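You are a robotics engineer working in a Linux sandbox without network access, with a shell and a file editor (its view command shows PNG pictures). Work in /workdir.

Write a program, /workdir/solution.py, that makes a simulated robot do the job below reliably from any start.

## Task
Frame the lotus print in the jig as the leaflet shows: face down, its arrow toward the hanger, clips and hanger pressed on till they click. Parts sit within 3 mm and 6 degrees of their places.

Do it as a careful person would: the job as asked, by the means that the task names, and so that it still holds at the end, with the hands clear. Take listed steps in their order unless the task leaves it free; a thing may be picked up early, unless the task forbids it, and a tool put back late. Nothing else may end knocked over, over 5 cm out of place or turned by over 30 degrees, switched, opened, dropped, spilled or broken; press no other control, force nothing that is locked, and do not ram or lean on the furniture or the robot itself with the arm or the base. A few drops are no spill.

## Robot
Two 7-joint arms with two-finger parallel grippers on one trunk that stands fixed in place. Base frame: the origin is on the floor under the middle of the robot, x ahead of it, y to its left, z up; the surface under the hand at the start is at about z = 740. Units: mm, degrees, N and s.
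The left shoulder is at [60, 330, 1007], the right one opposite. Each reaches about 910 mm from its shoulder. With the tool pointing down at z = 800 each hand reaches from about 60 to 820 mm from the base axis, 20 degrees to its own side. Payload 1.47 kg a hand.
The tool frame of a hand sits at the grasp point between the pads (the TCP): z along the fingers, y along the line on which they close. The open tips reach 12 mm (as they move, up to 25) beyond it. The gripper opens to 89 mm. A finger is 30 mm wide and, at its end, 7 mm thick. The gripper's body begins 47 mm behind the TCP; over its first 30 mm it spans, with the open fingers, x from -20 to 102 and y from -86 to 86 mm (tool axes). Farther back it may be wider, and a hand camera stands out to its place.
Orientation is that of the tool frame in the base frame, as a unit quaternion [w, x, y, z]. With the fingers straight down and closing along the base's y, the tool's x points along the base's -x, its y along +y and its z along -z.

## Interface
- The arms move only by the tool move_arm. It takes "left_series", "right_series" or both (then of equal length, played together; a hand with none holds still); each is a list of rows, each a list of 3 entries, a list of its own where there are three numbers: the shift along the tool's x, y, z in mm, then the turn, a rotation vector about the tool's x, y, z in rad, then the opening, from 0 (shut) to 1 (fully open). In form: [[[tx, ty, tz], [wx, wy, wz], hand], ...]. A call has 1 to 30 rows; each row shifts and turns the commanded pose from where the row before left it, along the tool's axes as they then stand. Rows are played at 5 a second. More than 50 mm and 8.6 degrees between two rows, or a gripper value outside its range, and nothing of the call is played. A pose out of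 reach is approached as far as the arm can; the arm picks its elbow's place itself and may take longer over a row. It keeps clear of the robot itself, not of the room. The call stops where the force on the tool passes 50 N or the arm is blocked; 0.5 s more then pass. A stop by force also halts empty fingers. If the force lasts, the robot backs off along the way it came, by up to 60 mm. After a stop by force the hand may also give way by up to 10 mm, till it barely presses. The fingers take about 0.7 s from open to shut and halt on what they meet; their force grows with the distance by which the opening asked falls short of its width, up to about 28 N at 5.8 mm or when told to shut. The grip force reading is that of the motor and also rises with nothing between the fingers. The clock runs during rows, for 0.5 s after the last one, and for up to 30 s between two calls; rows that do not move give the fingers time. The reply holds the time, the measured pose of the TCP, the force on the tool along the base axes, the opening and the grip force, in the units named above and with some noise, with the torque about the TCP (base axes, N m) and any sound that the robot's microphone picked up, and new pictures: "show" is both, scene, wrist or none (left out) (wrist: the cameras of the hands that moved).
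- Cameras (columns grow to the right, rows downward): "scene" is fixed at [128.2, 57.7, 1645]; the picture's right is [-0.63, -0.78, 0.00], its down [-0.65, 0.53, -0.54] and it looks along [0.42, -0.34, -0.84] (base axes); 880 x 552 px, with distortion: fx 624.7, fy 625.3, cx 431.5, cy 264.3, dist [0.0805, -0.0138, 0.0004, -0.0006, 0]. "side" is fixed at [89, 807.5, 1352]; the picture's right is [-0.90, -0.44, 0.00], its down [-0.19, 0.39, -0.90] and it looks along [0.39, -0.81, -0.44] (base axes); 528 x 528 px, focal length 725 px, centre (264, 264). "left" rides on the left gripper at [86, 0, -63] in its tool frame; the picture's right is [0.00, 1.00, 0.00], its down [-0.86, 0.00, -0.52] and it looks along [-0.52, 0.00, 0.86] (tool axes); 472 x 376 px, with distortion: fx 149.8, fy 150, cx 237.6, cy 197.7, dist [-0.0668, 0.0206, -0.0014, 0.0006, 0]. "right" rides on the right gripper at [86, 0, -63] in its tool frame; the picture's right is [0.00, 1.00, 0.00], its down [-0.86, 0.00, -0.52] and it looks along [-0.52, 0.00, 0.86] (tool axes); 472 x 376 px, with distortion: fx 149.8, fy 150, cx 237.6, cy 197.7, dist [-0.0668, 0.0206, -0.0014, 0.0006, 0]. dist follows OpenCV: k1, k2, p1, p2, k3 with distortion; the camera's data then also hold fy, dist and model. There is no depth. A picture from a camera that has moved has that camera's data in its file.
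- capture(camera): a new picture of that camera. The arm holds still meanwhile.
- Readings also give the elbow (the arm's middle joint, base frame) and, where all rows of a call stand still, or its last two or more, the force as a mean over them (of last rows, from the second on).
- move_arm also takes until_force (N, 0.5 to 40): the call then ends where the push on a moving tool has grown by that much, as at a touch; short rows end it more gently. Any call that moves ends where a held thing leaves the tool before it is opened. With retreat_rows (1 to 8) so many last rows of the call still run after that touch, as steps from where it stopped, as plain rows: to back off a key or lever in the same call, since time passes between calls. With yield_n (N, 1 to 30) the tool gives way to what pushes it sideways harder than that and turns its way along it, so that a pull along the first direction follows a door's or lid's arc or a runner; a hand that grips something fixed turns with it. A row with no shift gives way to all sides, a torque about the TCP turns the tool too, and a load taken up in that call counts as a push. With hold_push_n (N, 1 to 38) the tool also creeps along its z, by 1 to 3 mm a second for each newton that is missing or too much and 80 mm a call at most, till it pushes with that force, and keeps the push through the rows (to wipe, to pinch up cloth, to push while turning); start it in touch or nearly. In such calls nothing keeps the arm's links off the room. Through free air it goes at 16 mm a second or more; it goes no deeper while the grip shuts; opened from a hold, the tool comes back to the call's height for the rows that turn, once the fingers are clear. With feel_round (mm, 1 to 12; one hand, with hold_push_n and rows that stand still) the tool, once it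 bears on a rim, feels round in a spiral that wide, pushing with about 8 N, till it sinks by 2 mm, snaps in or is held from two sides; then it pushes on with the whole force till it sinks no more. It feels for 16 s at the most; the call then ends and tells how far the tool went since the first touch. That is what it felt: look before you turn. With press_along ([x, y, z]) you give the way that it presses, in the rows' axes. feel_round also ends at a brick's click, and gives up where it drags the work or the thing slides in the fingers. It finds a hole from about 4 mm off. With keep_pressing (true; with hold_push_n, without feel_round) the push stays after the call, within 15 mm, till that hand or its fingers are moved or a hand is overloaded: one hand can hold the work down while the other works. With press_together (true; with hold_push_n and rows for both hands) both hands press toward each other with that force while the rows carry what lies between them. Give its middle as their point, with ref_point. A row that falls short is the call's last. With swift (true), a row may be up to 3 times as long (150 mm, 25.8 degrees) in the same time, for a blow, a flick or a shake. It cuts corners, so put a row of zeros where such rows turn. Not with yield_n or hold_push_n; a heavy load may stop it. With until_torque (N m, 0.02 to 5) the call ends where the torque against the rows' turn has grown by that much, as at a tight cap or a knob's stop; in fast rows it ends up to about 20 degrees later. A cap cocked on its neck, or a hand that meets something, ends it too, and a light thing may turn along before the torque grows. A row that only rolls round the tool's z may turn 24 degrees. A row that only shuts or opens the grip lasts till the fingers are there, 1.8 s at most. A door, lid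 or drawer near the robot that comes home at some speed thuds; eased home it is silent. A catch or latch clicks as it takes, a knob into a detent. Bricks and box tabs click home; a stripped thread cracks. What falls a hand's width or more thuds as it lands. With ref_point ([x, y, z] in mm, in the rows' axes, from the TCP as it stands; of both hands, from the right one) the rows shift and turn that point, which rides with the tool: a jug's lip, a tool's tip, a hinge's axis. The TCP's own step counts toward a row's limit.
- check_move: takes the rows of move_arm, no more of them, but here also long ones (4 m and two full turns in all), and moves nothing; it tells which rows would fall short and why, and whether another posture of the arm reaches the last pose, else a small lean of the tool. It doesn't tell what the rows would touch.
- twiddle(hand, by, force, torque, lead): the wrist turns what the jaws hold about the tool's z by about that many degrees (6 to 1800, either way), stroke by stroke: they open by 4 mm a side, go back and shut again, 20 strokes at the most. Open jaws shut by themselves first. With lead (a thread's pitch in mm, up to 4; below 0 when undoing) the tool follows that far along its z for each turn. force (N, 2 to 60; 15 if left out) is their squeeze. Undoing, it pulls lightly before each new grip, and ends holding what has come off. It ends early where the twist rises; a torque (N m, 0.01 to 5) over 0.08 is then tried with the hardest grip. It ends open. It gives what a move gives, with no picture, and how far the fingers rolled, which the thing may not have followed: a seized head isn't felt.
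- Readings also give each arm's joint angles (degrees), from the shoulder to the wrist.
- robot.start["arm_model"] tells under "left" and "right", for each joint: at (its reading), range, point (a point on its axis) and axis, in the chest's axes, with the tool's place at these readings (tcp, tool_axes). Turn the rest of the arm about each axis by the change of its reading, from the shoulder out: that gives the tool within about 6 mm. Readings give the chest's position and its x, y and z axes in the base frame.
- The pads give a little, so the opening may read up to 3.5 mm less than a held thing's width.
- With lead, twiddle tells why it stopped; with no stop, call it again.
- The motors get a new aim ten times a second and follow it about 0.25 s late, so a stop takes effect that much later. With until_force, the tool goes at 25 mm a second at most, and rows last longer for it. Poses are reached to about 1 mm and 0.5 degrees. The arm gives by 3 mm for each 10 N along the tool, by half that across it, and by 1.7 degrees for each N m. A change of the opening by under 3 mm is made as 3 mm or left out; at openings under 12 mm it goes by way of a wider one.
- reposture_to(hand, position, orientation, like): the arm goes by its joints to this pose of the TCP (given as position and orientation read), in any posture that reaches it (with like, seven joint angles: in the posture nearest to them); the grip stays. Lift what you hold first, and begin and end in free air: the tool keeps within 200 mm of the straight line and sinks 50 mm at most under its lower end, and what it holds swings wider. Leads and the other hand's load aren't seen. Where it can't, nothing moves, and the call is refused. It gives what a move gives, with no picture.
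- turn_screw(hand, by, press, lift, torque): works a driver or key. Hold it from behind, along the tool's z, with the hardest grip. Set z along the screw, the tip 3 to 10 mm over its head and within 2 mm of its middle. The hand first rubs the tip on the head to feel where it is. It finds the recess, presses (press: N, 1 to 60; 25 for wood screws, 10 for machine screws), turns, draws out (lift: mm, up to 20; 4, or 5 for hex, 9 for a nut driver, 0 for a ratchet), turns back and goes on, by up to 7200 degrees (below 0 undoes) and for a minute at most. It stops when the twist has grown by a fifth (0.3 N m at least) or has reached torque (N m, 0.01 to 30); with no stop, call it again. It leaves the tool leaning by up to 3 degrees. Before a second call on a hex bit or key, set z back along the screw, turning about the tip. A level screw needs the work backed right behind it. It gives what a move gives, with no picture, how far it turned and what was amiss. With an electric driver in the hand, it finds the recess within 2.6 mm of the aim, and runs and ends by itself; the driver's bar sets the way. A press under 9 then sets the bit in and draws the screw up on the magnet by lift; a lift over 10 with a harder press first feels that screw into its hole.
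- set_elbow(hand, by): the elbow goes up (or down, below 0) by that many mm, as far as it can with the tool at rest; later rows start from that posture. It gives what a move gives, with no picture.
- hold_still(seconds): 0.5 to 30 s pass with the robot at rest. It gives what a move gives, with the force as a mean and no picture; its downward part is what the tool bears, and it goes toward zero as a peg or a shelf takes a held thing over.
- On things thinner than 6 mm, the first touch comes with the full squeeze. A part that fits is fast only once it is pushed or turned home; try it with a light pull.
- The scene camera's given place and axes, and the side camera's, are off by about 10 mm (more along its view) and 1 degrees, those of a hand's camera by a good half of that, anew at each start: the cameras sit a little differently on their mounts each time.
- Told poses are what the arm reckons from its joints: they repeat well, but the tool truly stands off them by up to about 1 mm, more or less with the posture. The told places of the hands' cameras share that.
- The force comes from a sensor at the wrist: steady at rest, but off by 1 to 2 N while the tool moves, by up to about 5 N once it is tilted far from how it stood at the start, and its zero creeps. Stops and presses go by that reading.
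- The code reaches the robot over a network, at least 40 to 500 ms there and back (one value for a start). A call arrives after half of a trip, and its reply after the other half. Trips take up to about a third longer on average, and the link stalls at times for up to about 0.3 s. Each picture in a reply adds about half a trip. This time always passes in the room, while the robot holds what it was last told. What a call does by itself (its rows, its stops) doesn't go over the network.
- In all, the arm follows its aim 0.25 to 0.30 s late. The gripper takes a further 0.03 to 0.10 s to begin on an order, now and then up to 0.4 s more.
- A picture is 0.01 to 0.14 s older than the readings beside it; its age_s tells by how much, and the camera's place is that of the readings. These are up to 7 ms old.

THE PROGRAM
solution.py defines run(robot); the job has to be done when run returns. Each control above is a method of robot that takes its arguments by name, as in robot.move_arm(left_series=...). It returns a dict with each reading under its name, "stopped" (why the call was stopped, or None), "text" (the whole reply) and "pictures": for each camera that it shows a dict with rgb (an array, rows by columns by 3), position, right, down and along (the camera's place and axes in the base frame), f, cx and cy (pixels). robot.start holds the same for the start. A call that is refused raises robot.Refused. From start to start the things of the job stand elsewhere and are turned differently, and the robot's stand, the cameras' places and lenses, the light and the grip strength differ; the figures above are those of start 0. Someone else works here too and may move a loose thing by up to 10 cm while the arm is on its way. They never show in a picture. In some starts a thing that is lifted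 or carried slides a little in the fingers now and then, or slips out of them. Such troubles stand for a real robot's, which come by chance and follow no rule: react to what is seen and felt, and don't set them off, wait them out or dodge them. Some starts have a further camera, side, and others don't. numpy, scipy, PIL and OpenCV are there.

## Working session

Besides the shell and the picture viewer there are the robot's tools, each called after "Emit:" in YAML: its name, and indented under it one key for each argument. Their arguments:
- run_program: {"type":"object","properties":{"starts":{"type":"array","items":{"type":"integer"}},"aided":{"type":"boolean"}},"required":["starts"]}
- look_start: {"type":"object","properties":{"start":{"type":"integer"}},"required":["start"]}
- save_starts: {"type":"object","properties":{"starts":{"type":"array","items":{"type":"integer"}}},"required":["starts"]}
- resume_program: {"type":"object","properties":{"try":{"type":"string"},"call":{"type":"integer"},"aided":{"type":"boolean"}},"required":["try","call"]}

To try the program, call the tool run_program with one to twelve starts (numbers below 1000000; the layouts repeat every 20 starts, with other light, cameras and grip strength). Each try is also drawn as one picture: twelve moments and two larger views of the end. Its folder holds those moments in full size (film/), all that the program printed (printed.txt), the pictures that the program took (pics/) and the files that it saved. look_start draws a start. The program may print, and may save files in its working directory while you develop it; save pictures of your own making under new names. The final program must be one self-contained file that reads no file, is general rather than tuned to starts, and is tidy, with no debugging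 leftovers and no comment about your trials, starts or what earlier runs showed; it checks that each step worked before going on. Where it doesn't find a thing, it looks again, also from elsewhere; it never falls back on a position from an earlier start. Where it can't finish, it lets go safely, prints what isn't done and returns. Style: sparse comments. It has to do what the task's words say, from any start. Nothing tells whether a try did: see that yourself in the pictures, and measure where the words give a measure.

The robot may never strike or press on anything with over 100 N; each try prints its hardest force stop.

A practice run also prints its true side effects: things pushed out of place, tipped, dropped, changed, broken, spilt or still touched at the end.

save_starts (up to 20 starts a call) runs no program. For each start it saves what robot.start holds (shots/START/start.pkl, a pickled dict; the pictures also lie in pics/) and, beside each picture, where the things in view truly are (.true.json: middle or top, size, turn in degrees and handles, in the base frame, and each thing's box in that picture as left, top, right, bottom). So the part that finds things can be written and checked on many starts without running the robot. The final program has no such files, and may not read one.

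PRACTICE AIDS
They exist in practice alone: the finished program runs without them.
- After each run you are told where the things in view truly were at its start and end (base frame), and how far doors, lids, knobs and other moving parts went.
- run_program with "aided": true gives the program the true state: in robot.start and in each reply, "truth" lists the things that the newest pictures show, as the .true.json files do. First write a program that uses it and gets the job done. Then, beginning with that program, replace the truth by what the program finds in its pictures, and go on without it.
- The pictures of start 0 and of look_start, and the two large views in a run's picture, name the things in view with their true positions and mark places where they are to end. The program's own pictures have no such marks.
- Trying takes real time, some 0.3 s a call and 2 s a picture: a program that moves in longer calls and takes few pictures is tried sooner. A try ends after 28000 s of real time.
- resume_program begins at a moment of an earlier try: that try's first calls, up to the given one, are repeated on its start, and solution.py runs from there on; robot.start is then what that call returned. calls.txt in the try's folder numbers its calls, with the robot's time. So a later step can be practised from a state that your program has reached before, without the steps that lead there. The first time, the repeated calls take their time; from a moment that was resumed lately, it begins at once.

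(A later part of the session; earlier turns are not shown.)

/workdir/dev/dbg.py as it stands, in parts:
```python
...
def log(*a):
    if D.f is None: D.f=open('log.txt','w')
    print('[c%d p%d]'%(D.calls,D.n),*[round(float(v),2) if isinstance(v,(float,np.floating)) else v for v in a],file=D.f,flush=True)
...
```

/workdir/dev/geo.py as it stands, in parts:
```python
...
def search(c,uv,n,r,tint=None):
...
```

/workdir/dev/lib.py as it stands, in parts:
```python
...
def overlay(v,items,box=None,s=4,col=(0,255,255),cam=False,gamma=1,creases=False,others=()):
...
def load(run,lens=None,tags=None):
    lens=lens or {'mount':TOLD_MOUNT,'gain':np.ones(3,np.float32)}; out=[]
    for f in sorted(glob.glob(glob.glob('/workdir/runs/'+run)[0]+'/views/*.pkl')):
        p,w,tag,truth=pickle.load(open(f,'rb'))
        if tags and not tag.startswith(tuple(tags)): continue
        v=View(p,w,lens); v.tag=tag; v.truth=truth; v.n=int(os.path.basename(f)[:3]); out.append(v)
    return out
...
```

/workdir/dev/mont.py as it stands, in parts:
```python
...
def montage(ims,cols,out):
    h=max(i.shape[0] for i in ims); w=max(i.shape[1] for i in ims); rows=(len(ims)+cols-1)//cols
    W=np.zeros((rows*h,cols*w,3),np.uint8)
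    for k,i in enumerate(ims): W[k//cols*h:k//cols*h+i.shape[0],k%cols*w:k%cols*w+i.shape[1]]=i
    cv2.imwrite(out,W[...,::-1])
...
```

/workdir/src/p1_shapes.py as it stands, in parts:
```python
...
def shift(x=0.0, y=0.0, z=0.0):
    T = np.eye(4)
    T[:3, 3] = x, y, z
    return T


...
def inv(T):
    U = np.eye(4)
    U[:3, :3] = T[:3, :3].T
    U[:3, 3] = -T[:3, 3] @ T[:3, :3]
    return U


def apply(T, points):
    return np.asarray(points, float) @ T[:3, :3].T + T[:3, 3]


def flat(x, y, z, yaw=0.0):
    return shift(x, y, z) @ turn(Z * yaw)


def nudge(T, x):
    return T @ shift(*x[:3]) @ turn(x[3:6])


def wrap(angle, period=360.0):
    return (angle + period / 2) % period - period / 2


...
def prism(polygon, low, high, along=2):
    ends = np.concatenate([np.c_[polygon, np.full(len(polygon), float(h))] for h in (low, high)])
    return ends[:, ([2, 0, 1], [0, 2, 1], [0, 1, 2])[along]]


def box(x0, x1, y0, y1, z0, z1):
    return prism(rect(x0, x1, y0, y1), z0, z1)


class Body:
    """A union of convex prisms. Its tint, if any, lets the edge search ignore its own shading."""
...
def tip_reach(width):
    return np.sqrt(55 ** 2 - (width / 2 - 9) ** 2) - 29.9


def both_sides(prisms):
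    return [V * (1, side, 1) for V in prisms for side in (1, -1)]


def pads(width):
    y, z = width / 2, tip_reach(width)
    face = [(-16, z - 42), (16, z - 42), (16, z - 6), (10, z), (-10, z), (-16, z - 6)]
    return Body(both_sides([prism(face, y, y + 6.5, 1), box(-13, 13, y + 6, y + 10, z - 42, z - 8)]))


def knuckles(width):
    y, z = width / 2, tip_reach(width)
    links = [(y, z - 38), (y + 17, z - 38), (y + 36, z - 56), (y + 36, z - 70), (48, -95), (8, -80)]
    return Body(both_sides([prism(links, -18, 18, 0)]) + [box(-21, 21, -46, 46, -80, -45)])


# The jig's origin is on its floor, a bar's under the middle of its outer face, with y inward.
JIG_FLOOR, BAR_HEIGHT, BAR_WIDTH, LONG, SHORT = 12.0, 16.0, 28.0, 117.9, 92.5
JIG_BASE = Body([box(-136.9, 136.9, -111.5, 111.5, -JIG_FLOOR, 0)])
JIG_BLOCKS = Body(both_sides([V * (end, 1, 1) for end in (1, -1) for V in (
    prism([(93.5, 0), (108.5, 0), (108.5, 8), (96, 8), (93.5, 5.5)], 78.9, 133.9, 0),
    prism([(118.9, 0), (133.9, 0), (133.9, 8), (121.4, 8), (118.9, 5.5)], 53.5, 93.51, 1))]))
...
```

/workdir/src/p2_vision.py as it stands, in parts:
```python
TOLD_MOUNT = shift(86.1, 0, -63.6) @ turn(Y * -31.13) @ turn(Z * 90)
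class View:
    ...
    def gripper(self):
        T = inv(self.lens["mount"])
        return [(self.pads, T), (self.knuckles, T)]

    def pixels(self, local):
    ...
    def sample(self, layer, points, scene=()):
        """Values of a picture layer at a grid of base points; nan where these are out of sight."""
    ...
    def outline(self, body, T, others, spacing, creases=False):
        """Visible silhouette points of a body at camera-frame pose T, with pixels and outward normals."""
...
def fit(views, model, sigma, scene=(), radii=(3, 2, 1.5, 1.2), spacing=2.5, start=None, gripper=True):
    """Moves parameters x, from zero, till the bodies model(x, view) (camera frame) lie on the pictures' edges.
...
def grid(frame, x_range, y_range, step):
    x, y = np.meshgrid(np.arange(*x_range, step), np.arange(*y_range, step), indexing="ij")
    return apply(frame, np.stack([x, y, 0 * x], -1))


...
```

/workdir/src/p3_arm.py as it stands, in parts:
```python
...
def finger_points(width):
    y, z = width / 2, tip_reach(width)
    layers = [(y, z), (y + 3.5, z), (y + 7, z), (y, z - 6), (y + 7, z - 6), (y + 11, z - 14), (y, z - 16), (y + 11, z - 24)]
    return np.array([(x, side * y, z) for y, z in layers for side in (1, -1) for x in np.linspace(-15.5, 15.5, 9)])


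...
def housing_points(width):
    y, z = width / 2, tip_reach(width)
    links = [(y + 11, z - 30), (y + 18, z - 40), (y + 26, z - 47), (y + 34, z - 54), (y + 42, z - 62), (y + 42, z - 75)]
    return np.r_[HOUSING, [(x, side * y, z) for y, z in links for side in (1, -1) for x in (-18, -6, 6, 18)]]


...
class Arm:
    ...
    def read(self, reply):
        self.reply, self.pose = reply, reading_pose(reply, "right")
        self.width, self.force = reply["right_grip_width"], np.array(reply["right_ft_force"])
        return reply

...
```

View /workdir/v/a.png

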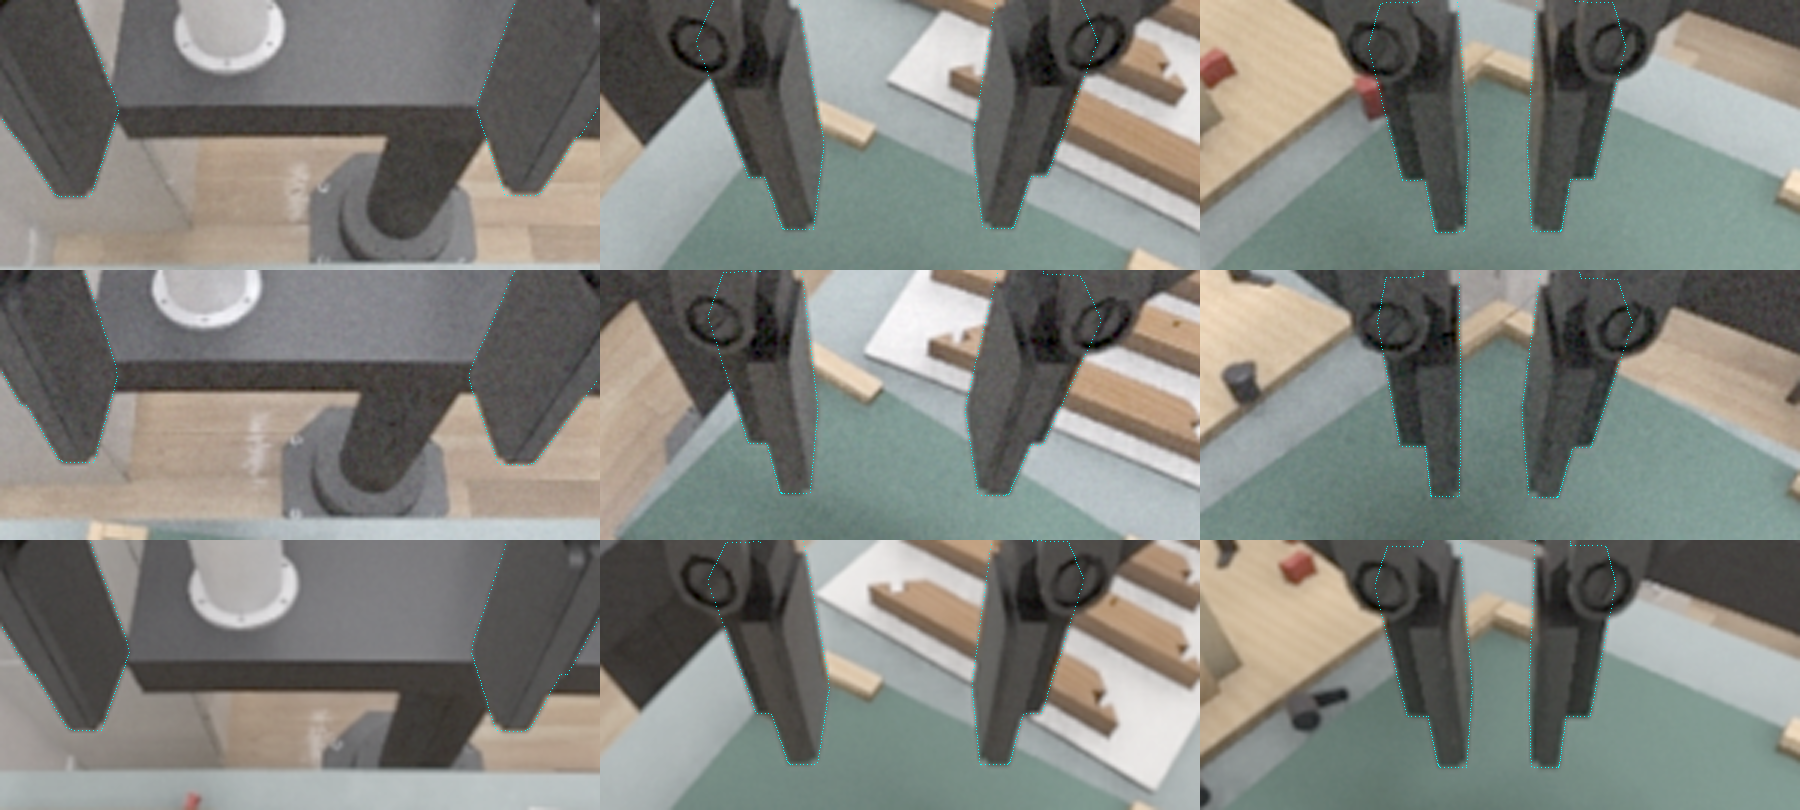

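```bash
cd /workdir; python3 - <<'E'
p='src/p1_shapes.py'; s=open(p).read()
a=s.index('def pads('); b=s.index('# The jig')
s=s[:a]+'''def pads(width):
    y, z = width / 2 + 0.2, tip_reach(width) - 2.4
    face = [(-15, z - 42), (15.8, z - 42), (15.8, z - 2.4), (14.4, z), (-13.6, z), (-15, z - 2.4)]
    return Body(both_sides([prism(face, y, y + 6.7, 1), box(-6.8, 7.6, y + 5, y + 13.7, z - 42, z - 10.4)]))


def knuckles(width):
    y, z = width / 2, tip_reach(width)
    links = [(y, z - 41), (y + 18, z - 39), (y + 36, z - 58), (y + 36, z - 70), (48, -95), (10, -80)]
    return Body(both_sides([prism(links, -18, 18, 0)]) + [box(-21, 21, -46, 46, -80, -46)])


'''+s[b:]
open(p,'w').write(s)
p='src/p3_arm.py'; s=open(p).read()
s=s.replace('''    layers = [(y, z), (y + 3.5, z), (y + 7, z), (y, z - 6), (y + 7, z - 6), (y + 11, z - 14), (y, z - 16), (y + 11, z - 24)]
    return np.array([(x, side * y, z) for y, z in layers for side in (1, -1) for x in np.linspace(-15.5, 15.5, 9)])''',
'''    blade = [(x, y + out, z - up) for out, up in ((0, 0), (3.5, 0), (7, 0), (0, 8), (7, 8), (0, 20), (7, 20)) for x in np.linspace(-15.5, 15.5, 9)]
    rib = [(x, y + 14, z - up) for up in (12, 24) for x in (-7.5, 0, 7.5)]
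    return np.concatenate(both_sides([np.array(blade + rib)]))''').replace("links = [(y + 11, z - 30),","links = [(y + 14, z - 32),")
open(p,'w').write(s)
E
cd dev; cat > c3.py <<'E'
from lib import *
import re
cv2.setNumThreads(1)
runs=sorted(os.path.basename(d) for d in glob.glob('/workdir/runs/00[67]_*'))
out={}
def rough_mount(views):
    lightest=np.log(np.max([v.rgb.max(2) for v in views],0)+10.).astype(np.float32); view=views[0]
    points,uv,normals=view.outline(view.pads,inv(TOLD_MOUNT),[(view.knuckles,inv(TOLD_MOUNT))],4)
    shifts=np.array(list(itertools.product(np.arange(-20,21,1.6),repeat=3)))
    uv=view.pixels(apply(inv(TOLD_MOUNT),points)-shifts[:,None])
    out,inn=(cv2.remap(lightest,*(uv+s*normals).astype(np.float32).transpose(2,0,1),cv2.INTER_LINEAR,borderMode=cv2.BORDER_REPLICATE) for s in(2.5,-2.5))
    return shifts[np.minimum(out-inn,0.6).mean(1).argmax()]
for run in runs:
    lens={'mount':TOLD_MOUNT,'gain':np.ones(3,np.float32)}; V=load(run,lens)
    j=[t for t in V[1].truth if 'jig' in t['name']][0]; z=float(re.search(r'touch ([\d.]+)',open(f'/workdir/runs/{run}/log.txt').read())[1])-24.4
    jig=flat(*j['centre'][:2],z,wrap(j['yaw']+90,180)); t=time.time()
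    def model(x,v):
        C=inv(nudge(TOLD_MOUNT,x)); T=C@inv(v.tool)@nudge(jig,x[6:]); return [(JIG_BASE,T),(JIG_BLOCKS,T),(v.pads,C)]
    x=np.zeros(12); x[:3]=rough_mount([v for v in V[:7] if v.width>85]); x0=x[:3].copy()
    for radii,sp in (((7,5,4),8),((3,2,1.5,1.2),4)):
        lens['mount']=nudge(TOLD_MOUNT,x)
        x,sh,n=fit(V[1:7],model,[8,8,8,1,1,1,5,5,5,.02,.02,3],radii=radii,spacing=sp,start=x)
    lens['mount']=nudge(TOLD_MOUNT,x); jig=nudge(jig,x[6:])
    G=grid(jig@shift(z=-12),(150,185),(-110,110),4); col=np.nanmedian([v.sample(v.image,G) for v in V[:7]],axis=(0,1,2))
    G=grid(jig,(-70,70),(-70,70),4); colj=np.nanmedian([v.sample(v.image,G) for v in V[:7]],axis=(0,1,2))
    white=np.percentile(V[0].rgb.reshape(-1,3),99,axis=0)
    lens['gain']=(np.array([130,150,153])/col).astype(np.float32); out[run]=(lens,jig)
    print(run[4:],x0,x[[0,1,2,3,4,5,6,7,8,11]],sh,col.round(),(colj*lens['gain']).round(),(white*lens['gain']).round())
pickle.dump(out,open('cal1.pkl','wb'))
E
export OMP_NUM_THREADS=1; time python3 c3.py
```

```text
start0 [-0.8  2.4  4. ] [-0.42  3.91  4.31  0.62  0.13  0.26  0.77 -0.07  0.91  0.16] [1.   0.7  0.95] [133. 145. 145.] [64. 93. 86.] [233. 243. 245.]
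start8 [7.2 7.2 2.4] [ 6.25  7.34  2.44  0.16  0.25 -0.19  0.05 -0.04  0.42  0.06] [0.97 0.71 0.97] [144. 157. 161.] [61. 88. 82.] [220. 228. 228.]
start10 [-2.4 -2.4 -0.8] [-3.22 -2.25  0.15 -0.07  0.72 -0.31 -0.3  -0.19  0.25  0.01] [0.97 0.73 0.94] [135. 146. 145.] [64. 93. 86.] [209. 218. 217.]
start11 [-4.  -0.8 -5.6] [-3.3  -1.43 -6.3   0.03 -0.13  0.1   1.13 -0.73  1.17  0.09] [0.96 0.73 0.92] [179. 190. 191.] [64. 92. 86.] [185. 201. 204.]
start12 [ 2.4  0.8 -2.4] [ 1.27  2.07 -2.43  0.1   0.12 -0.1  -0.22 -0.    0.67  0.13] [0.95 0.69 0.99] [133. 142. 138.] [67. 97. 90.] [219. 227. 230.]
start13 [ -0.8   0.8 -16.8] [ -0.31   2.17 -19.11   0.07  -0.22  -0.23  -1.29  -1.1    1.23   0.1 ] [0.99 0.75 0.  ] [121. 135. 139.] [61. 89. 83.] [199. 206. 205.]
start15 [ 8.8  2.4 -5.6] [ 7.69  2.9  -4.84  0.05  0.38 -0.44  0.8  -0.44  1.42  0.1 ] [1.   0.78 0.98] [130. 140. 139.] [65. 94. 87.] [217. 227. 229.]
start16 [-2.4 -0.8 -2.4] [-2.13 -1.1  -0.7  -0.76  0.11 -0.08 -0.19  1.25  0.85  0.09] [0.99 0.71 0.97] [139. 159. 161.] [65. 95. 89.] [210. 217. 221.]
start3 [-0.8  2.4  0.8] [-3.03  3.66  1.44  0.25  1.18 -0.54  0.04  1.05  0.69  0.25] [0.99 0.67 0.95] [156. 166. 164.] [65. 93. 86.] [201. 211. 212.]
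start4 [ 0.8 -4.  12. ] [-1.23 -4.32 10.31  0.26  0.64 -0.61  0.61 -0.23  0.56  0.18] [0.99 0.7  0.91] [152. 165. 169.] [65. 93. 86.] [204. 214. 215.]
start5 [ 0.8  0.8 -4. ] [ 0.    1.61 -6.55  0.01  0.26 -0.53 -0.06  0.13  0.57  0.07] [1.  0.8 1. ] [146. 151. 147.] [63. 91. 84.] [203. 210. 212.]
start6 [ 0.8  2.4 13.6] [ 0.4   2.88 12.68  0.04 -0.17 -0.32 -0.23  0.62  0.92  0.01] [0.95 0.72 0.99] [146. 152. 145.] [62. 90. 83.] [207. 217. 222.]
start7 [ 4.   2.4 -5.6] [ 5.08  3.22 -3.43  0.12 -0.21  0.14  0.32  0.18  0.76  0.13] [0.96 0.71 0.98] [154. 167. 168.] [64. 92. 85.] [200. 207. 206.]
start9 [ -7.2   0.8 -10.4] [-7.92  2.24 -8.38  0.13  0.51 -0.09  0.79  0.02  0.87  0.02] [0.99 0.72 0.99] [143. 148. 143.] [62. 89. 82.] [192. 199. 200.]
real	0m7.142s
user	0m6.598s
sys	0m0.482s
```

```bash
cd /workdir/dev; python3 -c "
from lib import *
cal=pickle.load(open('cal1.pkl','rb'))
ims=[]
for r in ('007_start13','007_start9','007_start6'):
    l,j=cal[r]; V=load(r,l)
    for v in (V[1],V[4]): ims.append(overlay(v,v.gripper(),None,1,cam=True,gamma=.7))
v=load('007_start13',cal['007_start13'][0])[1]; print(len(v.outline(v.pads,v.gripper()[0][1],[],4)[0]),len(v.outline(v.pads,v.gripper()[0][1],v.gripper(),4)[0]))
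montage(ims,3,'../v/a.png')
"
```

```text
98 14
```

View /workdir/v/a.png

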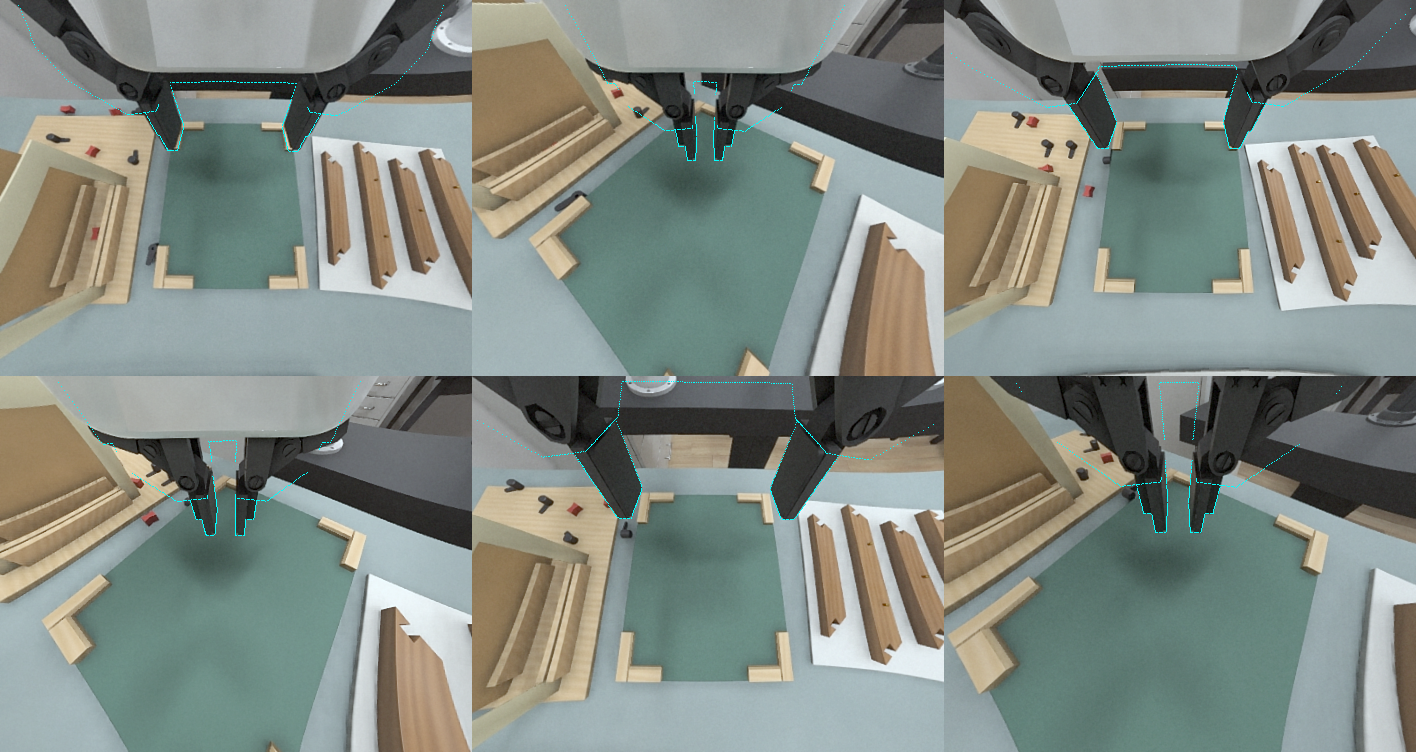

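```bash
cd /workdir && ls && cat build.py && cat src/p1_shapes.py
```

```text
build.py
dev
pics
runs
shots
solution.py
src
start0
v
import sys,glob,re
mode=sys.argv[1] if len(sys.argv)>1 else 'dev'
src=''.join(open(f).read() for f in sorted(glob.glob('/workdir/src/p*.py')))
if mode=='final':
    src=''.join(l for l in src.splitlines(True) if not l.rstrip().endswith('#dbg')).rstrip()+'\n'
else:
    src+='\n'+open('/workdir/dev/dbg.py').read()
    for f in sys.argv[2:]: src+='\n'+open(f).read()
compile(src,'solution.py','exec'); open('/workdir/solution.py','w').write(src); print(mode,len(src.splitlines()),'lines')
"""Frames a print in a jig with the right arm and its hand camera."""
import itertools

import cv2
import numpy as np
from scipy.ndimage import gaussian_filter1d
from scipy.spatial.transform import Rotation

X, Y, Z = np.eye(3)
DOWN = np.diag([-1.0, 1.0, -1.0, 1.0])
SHOULDER = np.array([60.0, -330.0, 1007.0])
TABLE = 740.0
WIDE = 88.8


class Trouble(Exception):
    pass


# Poses are 4 x 4 matrices; angles are in degrees.

def unit(v):
    return np.asarray(v, float) / np.linalg.norm(v)


def shift(x=0.0, y=0.0, z=0.0):
    T = np.eye(4)
    T[:3, 3] = x, y, z
    return T


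def turn(rotvec):
    T = np.eye(4)
    T[:3, :3] = cv2.Rodrigues(np.radians(np.asarray(rotvec, float)))[0]
    return T


def rotvec_of(T):
    return np.degrees(Rotation.from_matrix(T[:3, :3]).as_rotvec())


def inv(T):
    U = np.eye(4)
    U[:3, :3] = T[:3, :3].T
    U[:3, 3] = -T[:3, 3] @ T[:3, :3]
    return U


def apply(T, points):
    return np.asarray(points, float) @ T[:3, :3].T + T[:3, 3]


def flat(x, y, z, yaw=0.0):
    return shift(x, y, z) @ turn(Z * yaw)


def nudge(T, x):
    return T @ shift(*x[:3]) @ turn(x[3:6])


def wrap(angle, period=360.0):
    return (angle + period / 2) % period - period / 2


def bearing(v):
    return np.degrees(np.arctan2(v[1], v[0]))


def yaw_of(T):
    return bearing(T[:, 0])


def tilt_of(T):
    return np.degrees(np.arccos(np.clip(T[2, 2], -1, 1)))


def apart(a, b):
    return np.linalg.norm(np.asarray(a)[:2] - np.asarray(b)[:2])


def hand(point, yaw, pitch=0.0, roll=0.0):
    """Tool pointing down. At yaw 180 the camera is on the far side; a positive pitch raises it."""
    return flat(*point, yaw) @ DOWN @ turn(Y * pitch) @ turn(X * roll)


def rect(x0, x1, y0, y1):
    return [(x0, y0), (x1, y0), (x1, y1), (x0, y1)]


def disc(x, y, radius, corners=20):
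    a = np.arange(corners) * 2 * np.pi / corners
    return np.c_[x + radius * np.cos(a), y + radius * np.sin(a)]


def prism(polygon, low, high, along=2):
    ends = np.concatenate([np.c_[polygon, np.full(len(polygon), float(h))] for h in (low, high)])
    return ends[:, ([2, 0, 1], [0, 2, 1], [0, 1, 2])[along]]


def box(x0, x1, y0, y1, z0, z1):
    return prism(rect(x0, x1, y0, y1), z0, z1)


class Body:
    """A union of convex prisms. Its tint, if any, lets the edge search ignore its own shading."""

    def __init__(self, prisms, tint=None):
        self.prisms, self.tint = prisms, tint
        self.corners = np.concatenate(prisms)
        edges, sides, normals, offsets, self.starts = [], [], [], [], []
        first = 0
        for V in prisms:
            n = len(V) // 2
            i = np.arange(n)
            j = (i + 1) % n
            cap = np.cross(V[1] - V[0], V[2] - V[1])
            N = np.r_[np.cross(V[j] - V[i], V[i + n] - V[i]), [cap, cap]]
            on = np.r_[V[:n], V[[0, n]]]
            N *= (np.sign(((on - V.mean(0)) * N).sum(1)) / np.linalg.norm(N, axis=1))[:, None]
            self.starts.append(len(normals))
            edges += list(first + np.r_[np.c_[i, j], np.c_[i + n, j + n], np.c_[j, j + n]])
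            sides += list(len(normals) + np.r_[np.c_[i, i * 0 + n], np.c_[i, i * 0 + n + 1], np.c_[i, j]])
            normals += list(N)
            offsets += list((N * on).sum(1))
            first += 2 * n
        self.edges, self.sides, self.normals, self.offsets = map(np.array, (edges, sides, normals, offsets))

    def depth(self, T, rays):
        """Distance along each ray from the origin to the body at pose T; inf where it misses."""
        slope = rays @ T[:3, :3] @ self.normals.T
        with np.errstate(divide="ignore", invalid="ignore"):
            t = (self.offsets - self.normals @ inv(T)[:3, 3]) / slope
        enter = np.maximum.reduceat(np.where(slope < 0, t, -np.inf), self.starts, 1)
        leave = np.minimum.reduceat(np.where(slope >= 0, t, np.inf), self.starts, 1)
        return np.where((enter < leave) & (leave > 0), enter, np.inf).min(1)

    def distance(self, T, points):
        """Lower bound of each point's distance from the body at pose T; negative inside."""
        heights = apply(inv(T), points) @ self.normals.T - self.offsets
        return np.maximum.reduceat(heights, self.starts, -1).min(-1)


def tip_reach(width):
    return np.sqrt(55 ** 2 - (width / 2 - 9) ** 2) - 29.9


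def both_sides(prisms):
    return [V * (1, side, 1) for V in prisms for side in (1, -1)]


def pads(width):
    y, z = width / 2 + 0.2, tip_reach(width) - 2.4
    face = [(-15, z - 42), (15.8, z - 42), (15.8, z - 2.4), (14.4, z), (-13.6, z), (-15, z - 2.4)]
    return Body(both_sides([prism(face, y, y + 6.7, 1), box(-6.8, 7.6, y + 5, y + 13.7, z - 42, z - 10.4)]))


def knuckles(width):
    y, z = width / 2, tip_reach(width)
    links = [(y, z - 41), (y + 18, z - 39), (y + 36, z - 58), (y + 36, z - 70), (48, -95), (10, -80)]
    return Body(both_sides([prism(links, -18, 18, 0)]) + [box(-21, 21, -46, 46, -80, -46)])


# The jig's origin is on its floor, a bar's under the middle of its outer face, with y inward.
JIG_FLOOR, BAR_HEIGHT, BAR_WIDTH, LONG, SHORT = 12.0, 16.0, 28.0, 117.9, 92.5
JIG_BASE = Body([box(-136.9, 136.9, -111.5, 111.5, -JIG_FLOOR, 0)])
JIG_BLOCKS = Body(both_sides([V * (end, 1, 1) for end in (1, -1) for V in (
    prism([(93.5, 0), (108.5, 0), (108.5, 8), (96, 8), (93.5, 5.5)], 78.9, 133.9, 0),
    prism([(118.9, 0), (133.9, 0), (133.9, 8), (121.4, 8), (118.9, 5.5)], 53.5, 93.51, 1))]))


def bar_body(half):
    w, along, inward = BAR_WIDTH, unit([-1, 1]), unit([-1, -1])
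    pocket = np.array([half - 14, 14])
    a, d = pocket - 4.1 * along, pocket + 4.1 * along
    b, c = pocket - 6.8 * along + 9.5 * inward, pocket + 6.8 * along + 9.5 * inward
    top = [[(half, 0), a, b, (b[0], 0)], [(b[0], 0), b, c, (c[0], w), (0, w), (0, 0)], [c, d, (half - w, w)]]
    lip = prism([(-half, 0), (half, 0), (half - 34, 34), (34 - half, 34)], 0, 4)
    return Body([lip] + [prism(p, 4, BAR_HEIGHT) * (end, 1, 1) for p in top for end in (1, -1)], (150, 100, 65))


BARS = {LONG: bar_body(LONG), SHORT: bar_body(SHORT)}
PIN = Body([prism(disc(0, 0, 2, 12), 0, 5)])
PIN_INSET, PIN_SPACING = 18.0, 45.0

# The rack's origin is on its plate, a sheet's in the middle of the edge that it stands on.
PLATE_HEIGHT, SHEET_X, SHEET_HALF, SHEET_HEIGHT = 8.0, 60.3, 88.9, 127.0
SLOTS = {"mount": 90.0, "backing": 30.0, "pane": -30.0, "print": -90.0}
THICK = {"mount": 2.0, "backing": 4.0, "pane": 3.0, "print": 2.0}
PLATE = Body([box(-159, 159, -124, 124, -PLATE_HEIGHT, 0)])
RAILS = Body([box(SHEET_X - 70, SHEET_X + 70, y + side * (THICK[name] / 2 + 1), y + side * (THICK[name] / 2 + 9), 0, 21)
              for name, y in SLOTS.items() for side in (1, -1)])
SHEETS = {name: Body([box(-SHEET_HALF, SHEET_HALF, -t / 2, t / 2, 0, SHEET_HEIGHT)]) for name, t in THICK.items()}
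SHEETS["mount"] = Body([box(x0, x1, -1, 1, z0, z1) for x0, x1, z0, z1 in (
    (-88.9, 88.9, 0, 18), (-88.9, 88.9, 109, 127), (-88.9, -70.9, 0, 127), (70.9, 88.9, 0, 127))])

# A small part's origin is in its middle or that of its hub; x runs along the key, tab or ring.
RING = [prism([disc(20, 0, r, 8)[k] for r, k in ((9.6, i - 1), (9.6, i), (5, i), (5, i - 1))], -7, -5) for i in range(8)]
PARTS = {
    "key": Body([prism([(0, -3.4), (9 * end, -6), (9 * end, 6), (0, 3.4)], -6, 6) for end in (1, -1)], (160, 50, 50)),
    "clip": Body([prism(disc(0, 0, 7, 16), -7, 7), box(0, 23.7, -4.3, 4.3, -7, -4.5)]),
    "hanger": Body([prism(disc(0, 0, 7, 16), -7, 7), box(0, 14, -5, 5, -7, -5)] + RING, (150, 110, 30)),
}
HALF_HEIGHT = {"key": 6.0, "clip": 7.0, "hanger": 7.0}
```

```bash
cd /workdir && cat src/p2_vision.py
```

```text
TOLD_MOUNT = shift(86.1, 0, -63.6) @ turn(Y * -31.13) @ turn(Z * 90)


class View:
    """A picture of the hand camera. `lens` holds the mount and colour gain found for it."""

    def __init__(self, picture, width, lens):
        told = shift(*picture["position"])
        u, _, vt = np.linalg.svd(np.array([picture["right"], picture["down"], picture["along"]], float).T)
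        told[:3, :3] = u @ vt
        self.tool, self.width, self.lens, self.rgb = told @ inv(TOLD_MOUNT), width, lens, picture["rgb"]
        self.K = np.array([[picture["f"], 0, picture["cx"]], [0, picture.get("fy", picture["f"]), picture["cy"]], [0, 0, 1]])
        self.dist = np.array(picture.get("dist", np.zeros(5)), float)
        self.pads, self.knuckles = pads(width), knuckles(width)

    @property
    def camera(self):
        return self.tool @ self.lens["mount"]

    @property
    def image(self):
        return self.rgb.astype(np.float32) * self.lens["gain"]

    def seen(self, T):
        return inv(self.camera) @ T

    def gripper(self):
        T = inv(self.lens["mount"])
        return [(self.pads, T), (self.knuckles, T)]

    def pixels(self, local):
        z = np.maximum(local[..., 2], 1e-3)
        x, y = np.clip(local[..., 0] / z, -3, 3), np.clip(local[..., 1] / z, -3, 3)
        r2 = x * x + y * y
        k1, k2, p1, p2, k3 = self.dist
        g = 1 + r2 * (k1 + r2 * (k2 + r2 * k3))
        u = x * g + 2 * p1 * x * y + p2 * (r2 + 2 * x * x)
        v = y * g + 2 * p2 * x * y + p1 * (r2 + 2 * y * y)
        return np.stack([u * self.K[0, 0] + self.K[0, 2], v * self.K[1, 1] + self.K[1, 2]], -1)

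    def project(self, points):
        return self.pixels(apply(inv(self.camera), points))

    def rays(self, uv):
        ideal = cv2.undistortPointsIter(np.asarray(uv, float).reshape(-1, 1, 2), self.K, self.dist, None, None, (1, 12, 0))
        rays = np.c_[ideal[:, 0], np.ones(len(ideal))]
        return rays / np.linalg.norm(rays, axis=1, keepdims=True)

    def inside(self, uv, margin=4):
        h, w = self.rgb.shape[:2]
        return (uv[..., 0] > margin) & (uv[..., 0] < w - 1 - margin) & (uv[..., 1] > margin) & (uv[..., 1] < h - 1 - margin)

    def blind(self, margin=4):
        """The pixels that the gripper may cover."""
        mask = np.zeros(self.rgb.shape[:2], np.uint8)
        for body, T in self.gripper():
            for V in body.prisms:
                cv2.fillConvexPoly(mask, cv2.convexHull(self.pixels(apply(T, V)).round().astype(np.int32)), 1)
        return cv2.dilate(mask, np.ones((2 * margin + 1,) * 2)) > 0

    def sample(self, layer, points, scene=()):
        """Values of a picture layer at a grid of base points; nan where these are out of sight."""
        local = apply(inv(self.camera), points)
        uv = self.pixels(local).astype(np.float32)
        layer = np.where(self.blind().reshape(layer.shape[:2] + (1,) * (layer.ndim - 2)), np.nan, layer)
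        values = cv2.remap(layer.astype(np.float32), uv[..., 0], uv[..., 1], cv2.INTER_LINEAR)
        shown = self.inside(uv, 1) & (local[..., 2] > 10)
        reach = np.linalg.norm(local, axis=-1)
        for body, T in scene:
            if shown.any():
                shown[shown] = body.depth(self.seen(T), local[shown] / reach[shown, None]) > reach[shown]
        values[~shown] = np.nan
        return values

    def outline(self, body, T, others, spacing, creases=False):
        """Visible silhouette points of a body at camera-frame pose T, with pixels and outward normals."""
        facing = (body.normals @ inv(T)[:3, 3] > body.offsets)[body.sides]
        edges = body.edges[facing.any(1) if creases else facing[:, 0] != facing[:, 1]]
        corners = apply(T, body.corners)
        edges = edges[(corners[edges, 2] > 5).all(1)]
        a, b = corners[edges[:, 0]], corners[edges[:, 1]]
        lengths = np.linalg.norm(b - a, axis=1) * self.K[0, 0] / np.linalg.norm(a + b, axis=1) * 2
        ends = np.r_[0, np.cumsum(lengths)]
        at = np.arange(spacing / 2, ends[-1], spacing)
        k = np.searchsorted(ends, at) - 1
        points = a[k] + (b - a)[k] * ((at - ends[k]) / lengths[k])[:, None]
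        uv = self.pixels(points)
        tangent = self.pixels(points + (b - a)[k] * 1e-3) - uv
        keep = self.inside(uv) & (np.linalg.norm(tangent, axis=1) > 1e-9)
        points, uv, tangent = points[keep], uv[keep], tangent[keep]
        if not len(points):
            return points, uv, tangent
        normals = tangent[:, ::-1] * (1, -1) / np.linalg.norm(tangent, axis=1, keepdims=True)
        reach = np.linalg.norm(points, axis=1)
        if creases:
            keep = body.depth(T, points / reach[:, None]) > reach - 0.7
        else:
            ahead, behind = (np.isfinite(body.depth(T, self.rays(uv + s * normals))) for s in (0.5, -0.5))
            normals[ahead] *= -1
            keep = ahead != behind
        points, uv, normals, reach = points[keep], uv[keep], normals[keep], reach[keep]
        keep = np.ones(len(points), bool)
        for s in (2, -2) if len(points) else ():
            rays = self.rays(uv + s * normals)
            for other, U in others:
                keep &= other.depth(U, rays) > reach - 1.5
        return apply(inv(T), points[keep]), uv[keep], normals[keep]


def find_edges(image, uv, normals, radius, tint=None):
    """Offset along each normal to the strongest nearby edge, and that edge's strength."""
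    steps = np.arange(-radius - 2, radius + 2.01, 0.25)
    profile = 0
    for side in (-0.8, 0, 0.8):
        at = (uv + side * normals[:, ::-1] * (-1, 1))[:, None] + normals[:, None] * steps[:, None]
        profile += cv2.remap(image, *at.astype(np.float32).transpose(2, 0, 1), cv2.INTER_CUBIC, borderMode=cv2.BORDER_REPLICATE) / 3
    if tint is not None:
        profile = 2 * (profile - 0.9 * (profile @ unit(tint))[..., None] * unit(tint))
    slope = 4 * np.linalg.norm(gaussian_filter1d(profile, 2.0, axis=1, order=1), axis=2)
    peaks = np.where((slope >= np.roll(slope, 1, 1)) & (slope > np.roll(slope, -1, 1)) & (abs(steps) <= radius), slope, 0)
    i, k = np.arange(len(uv)), (peaks * np.exp(-0.5 * (steps / radius) ** 2)).argmax(1).clip(1, len(steps) - 2)
    before, at, after = slope[i, k - 1], slope[i, k], slope[i, k + 1]
    return steps[k] + 0.125 * (before - after) / np.minimum(before - 2 * at + after, -1e-6), peaks[i, k]


def fit(views, model, sigma, scene=(), radii=(3, 2, 1.5, 1.2), spacing=2.5, start=None, gripper=True):
    """Moves parameters x, from zero, till the bodies model(x, view) (camera frame) lie on the pictures' edges.

    Returns x and, for each body, the share of its outline that lies on an edge and the number of points tried.
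    """
    sigma = np.asarray(sigma, float)
    x = np.zeros(len(sigma)) if start is None else np.array(start, float)
    images = [view.image for view in views]
    for radius in radii:
        matches, tried = [], 0
        for view, image in zip(views, images):
            bodies = model(x, view)
            fixed = [(body, view.seen(T)) for body, T in scene] + (view.gripper() if gripper else [])
            counts = np.zeros(len(bodies))
            for i, (body, T) in enumerate(bodies):
                points, uv, normals = view.outline(body, T, bodies[:i] + bodies[i + 1:] + fixed, spacing)
                counts[i] = len(points)
                if len(points):
                    offset, strength = find_edges(image, uv, normals, radius, body.tint)
                    ok = strength > 3
                    matches.append((view, i, points[ok], (uv + offset[:, None] * normals)[ok], normals[ok]))
            tried = tried + counts
        if not matches:
            return x, np.zeros(len(tried)), tried

        def misfit(x):
            placed = {id(view): model(x, view) for view in views}
            return np.concatenate([((view.pixels(apply(placed[id(view)][i][1], points)) - uv) * normals).sum(1)
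                                   for view, i, points, uv, normals in matches])

        r = misfit(x)
        J = np.array([(misfit(x + d) - r) / 0.01 for d in np.eye(len(x)) * 0.01]).T
        step = np.zeros(len(x))
        for scale in (radius, radius / 2) + (max(0.3, radius / 5),) * 6:
            weight = 1 / (1 + ((r + J @ step) / scale) ** 2) / 0.5 ** 2
            step = -np.linalg.solve(J.T * weight @ J + np.diag(sigma ** -2), J.T * weight @ r + x / sigma ** 2)
        x = x + step
    owner = np.concatenate([np.full(len(m[2]), m[1]) for m in matches])
    return x, np.bincount(owner, abs(r + J @ step) < 0.7, len(tried)) / np.maximum(tried, 1), tried


def fit_pose(views, bodies, T, sigma, scene=(), **options):
    """Refines the common base pose T of some bodies; sigma is the prior spread in their own axes."""
    x, share, tried = fit(views, lambda x, view: [(body, view.seen(nudge(T, x))) for body in bodies], sigma, scene, **options)
    return nudge(T, x), share @ tried / max(tried.sum(), 1), tried.sum()


def chroma(image):
    """Log ratios red to green and green to blue, and the log brightness."""
    r, g, b = np.log(cv2.GaussianBlur(image, (0, 0), 0.6) + 6).transpose(2, 0, 1)
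    return r - g, g - b, (r + g + b) / 3


def grid(frame, x_range, y_range, step):
    x, y = np.meshgrid(np.arange(*x_range, step), np.arange(*y_range, step), indexing="ij")
    return apply(frame, np.stack([x, y, 0 * x], -1))


def pooled(layers, unseen=0.0):
    layers = np.array(layers)
    count = np.isfinite(layers).sum(0)
    return np.where(count > 0, np.nansum(layers, 0) / np.maximum(count, 1), unseen).astype(np.float32)


def match_outline(layer, points, polygon, yaws, rim=8.0):
    """Best flat pose, for each yaw, of a polygon on a top-view layer (1 on the thing, 0 off it), best first."""
    step = np.linalg.norm(points[1, 0] - points[0, 0])
    reach = int((np.linalg.norm(polygon, axis=1).max() + rim) / step) + 2
    found = []
    for yaw in yaws:
        corners = apply(turn(Z * yaw), np.c_[polygon, np.zeros(len(polygon))])[:, 1::-1] / step + reach
        shape = cv2.fillConvexPoly(np.zeros((2 * reach + 1,) * 2, np.float32), (corners * 16).astype(np.int32), 1, shift=4)
        around = cv2.dilate(shape, cv2.getStructuringElement(cv2.MORPH_ELLIPSE, (2 * int(rim / step) + 1,) * 2)) - shape
        score = cv2.filter2D(layer, -1, shape / shape.sum() - 0.5 * around / around.sum(), borderType=cv2.BORDER_CONSTANT)
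        at = np.unravel_index(score.argmax(), score.shape)
        found.append((float(score[at]), flat(*points[at], yaw)))
    return sorted(found, key=lambda item: -item[0])
```

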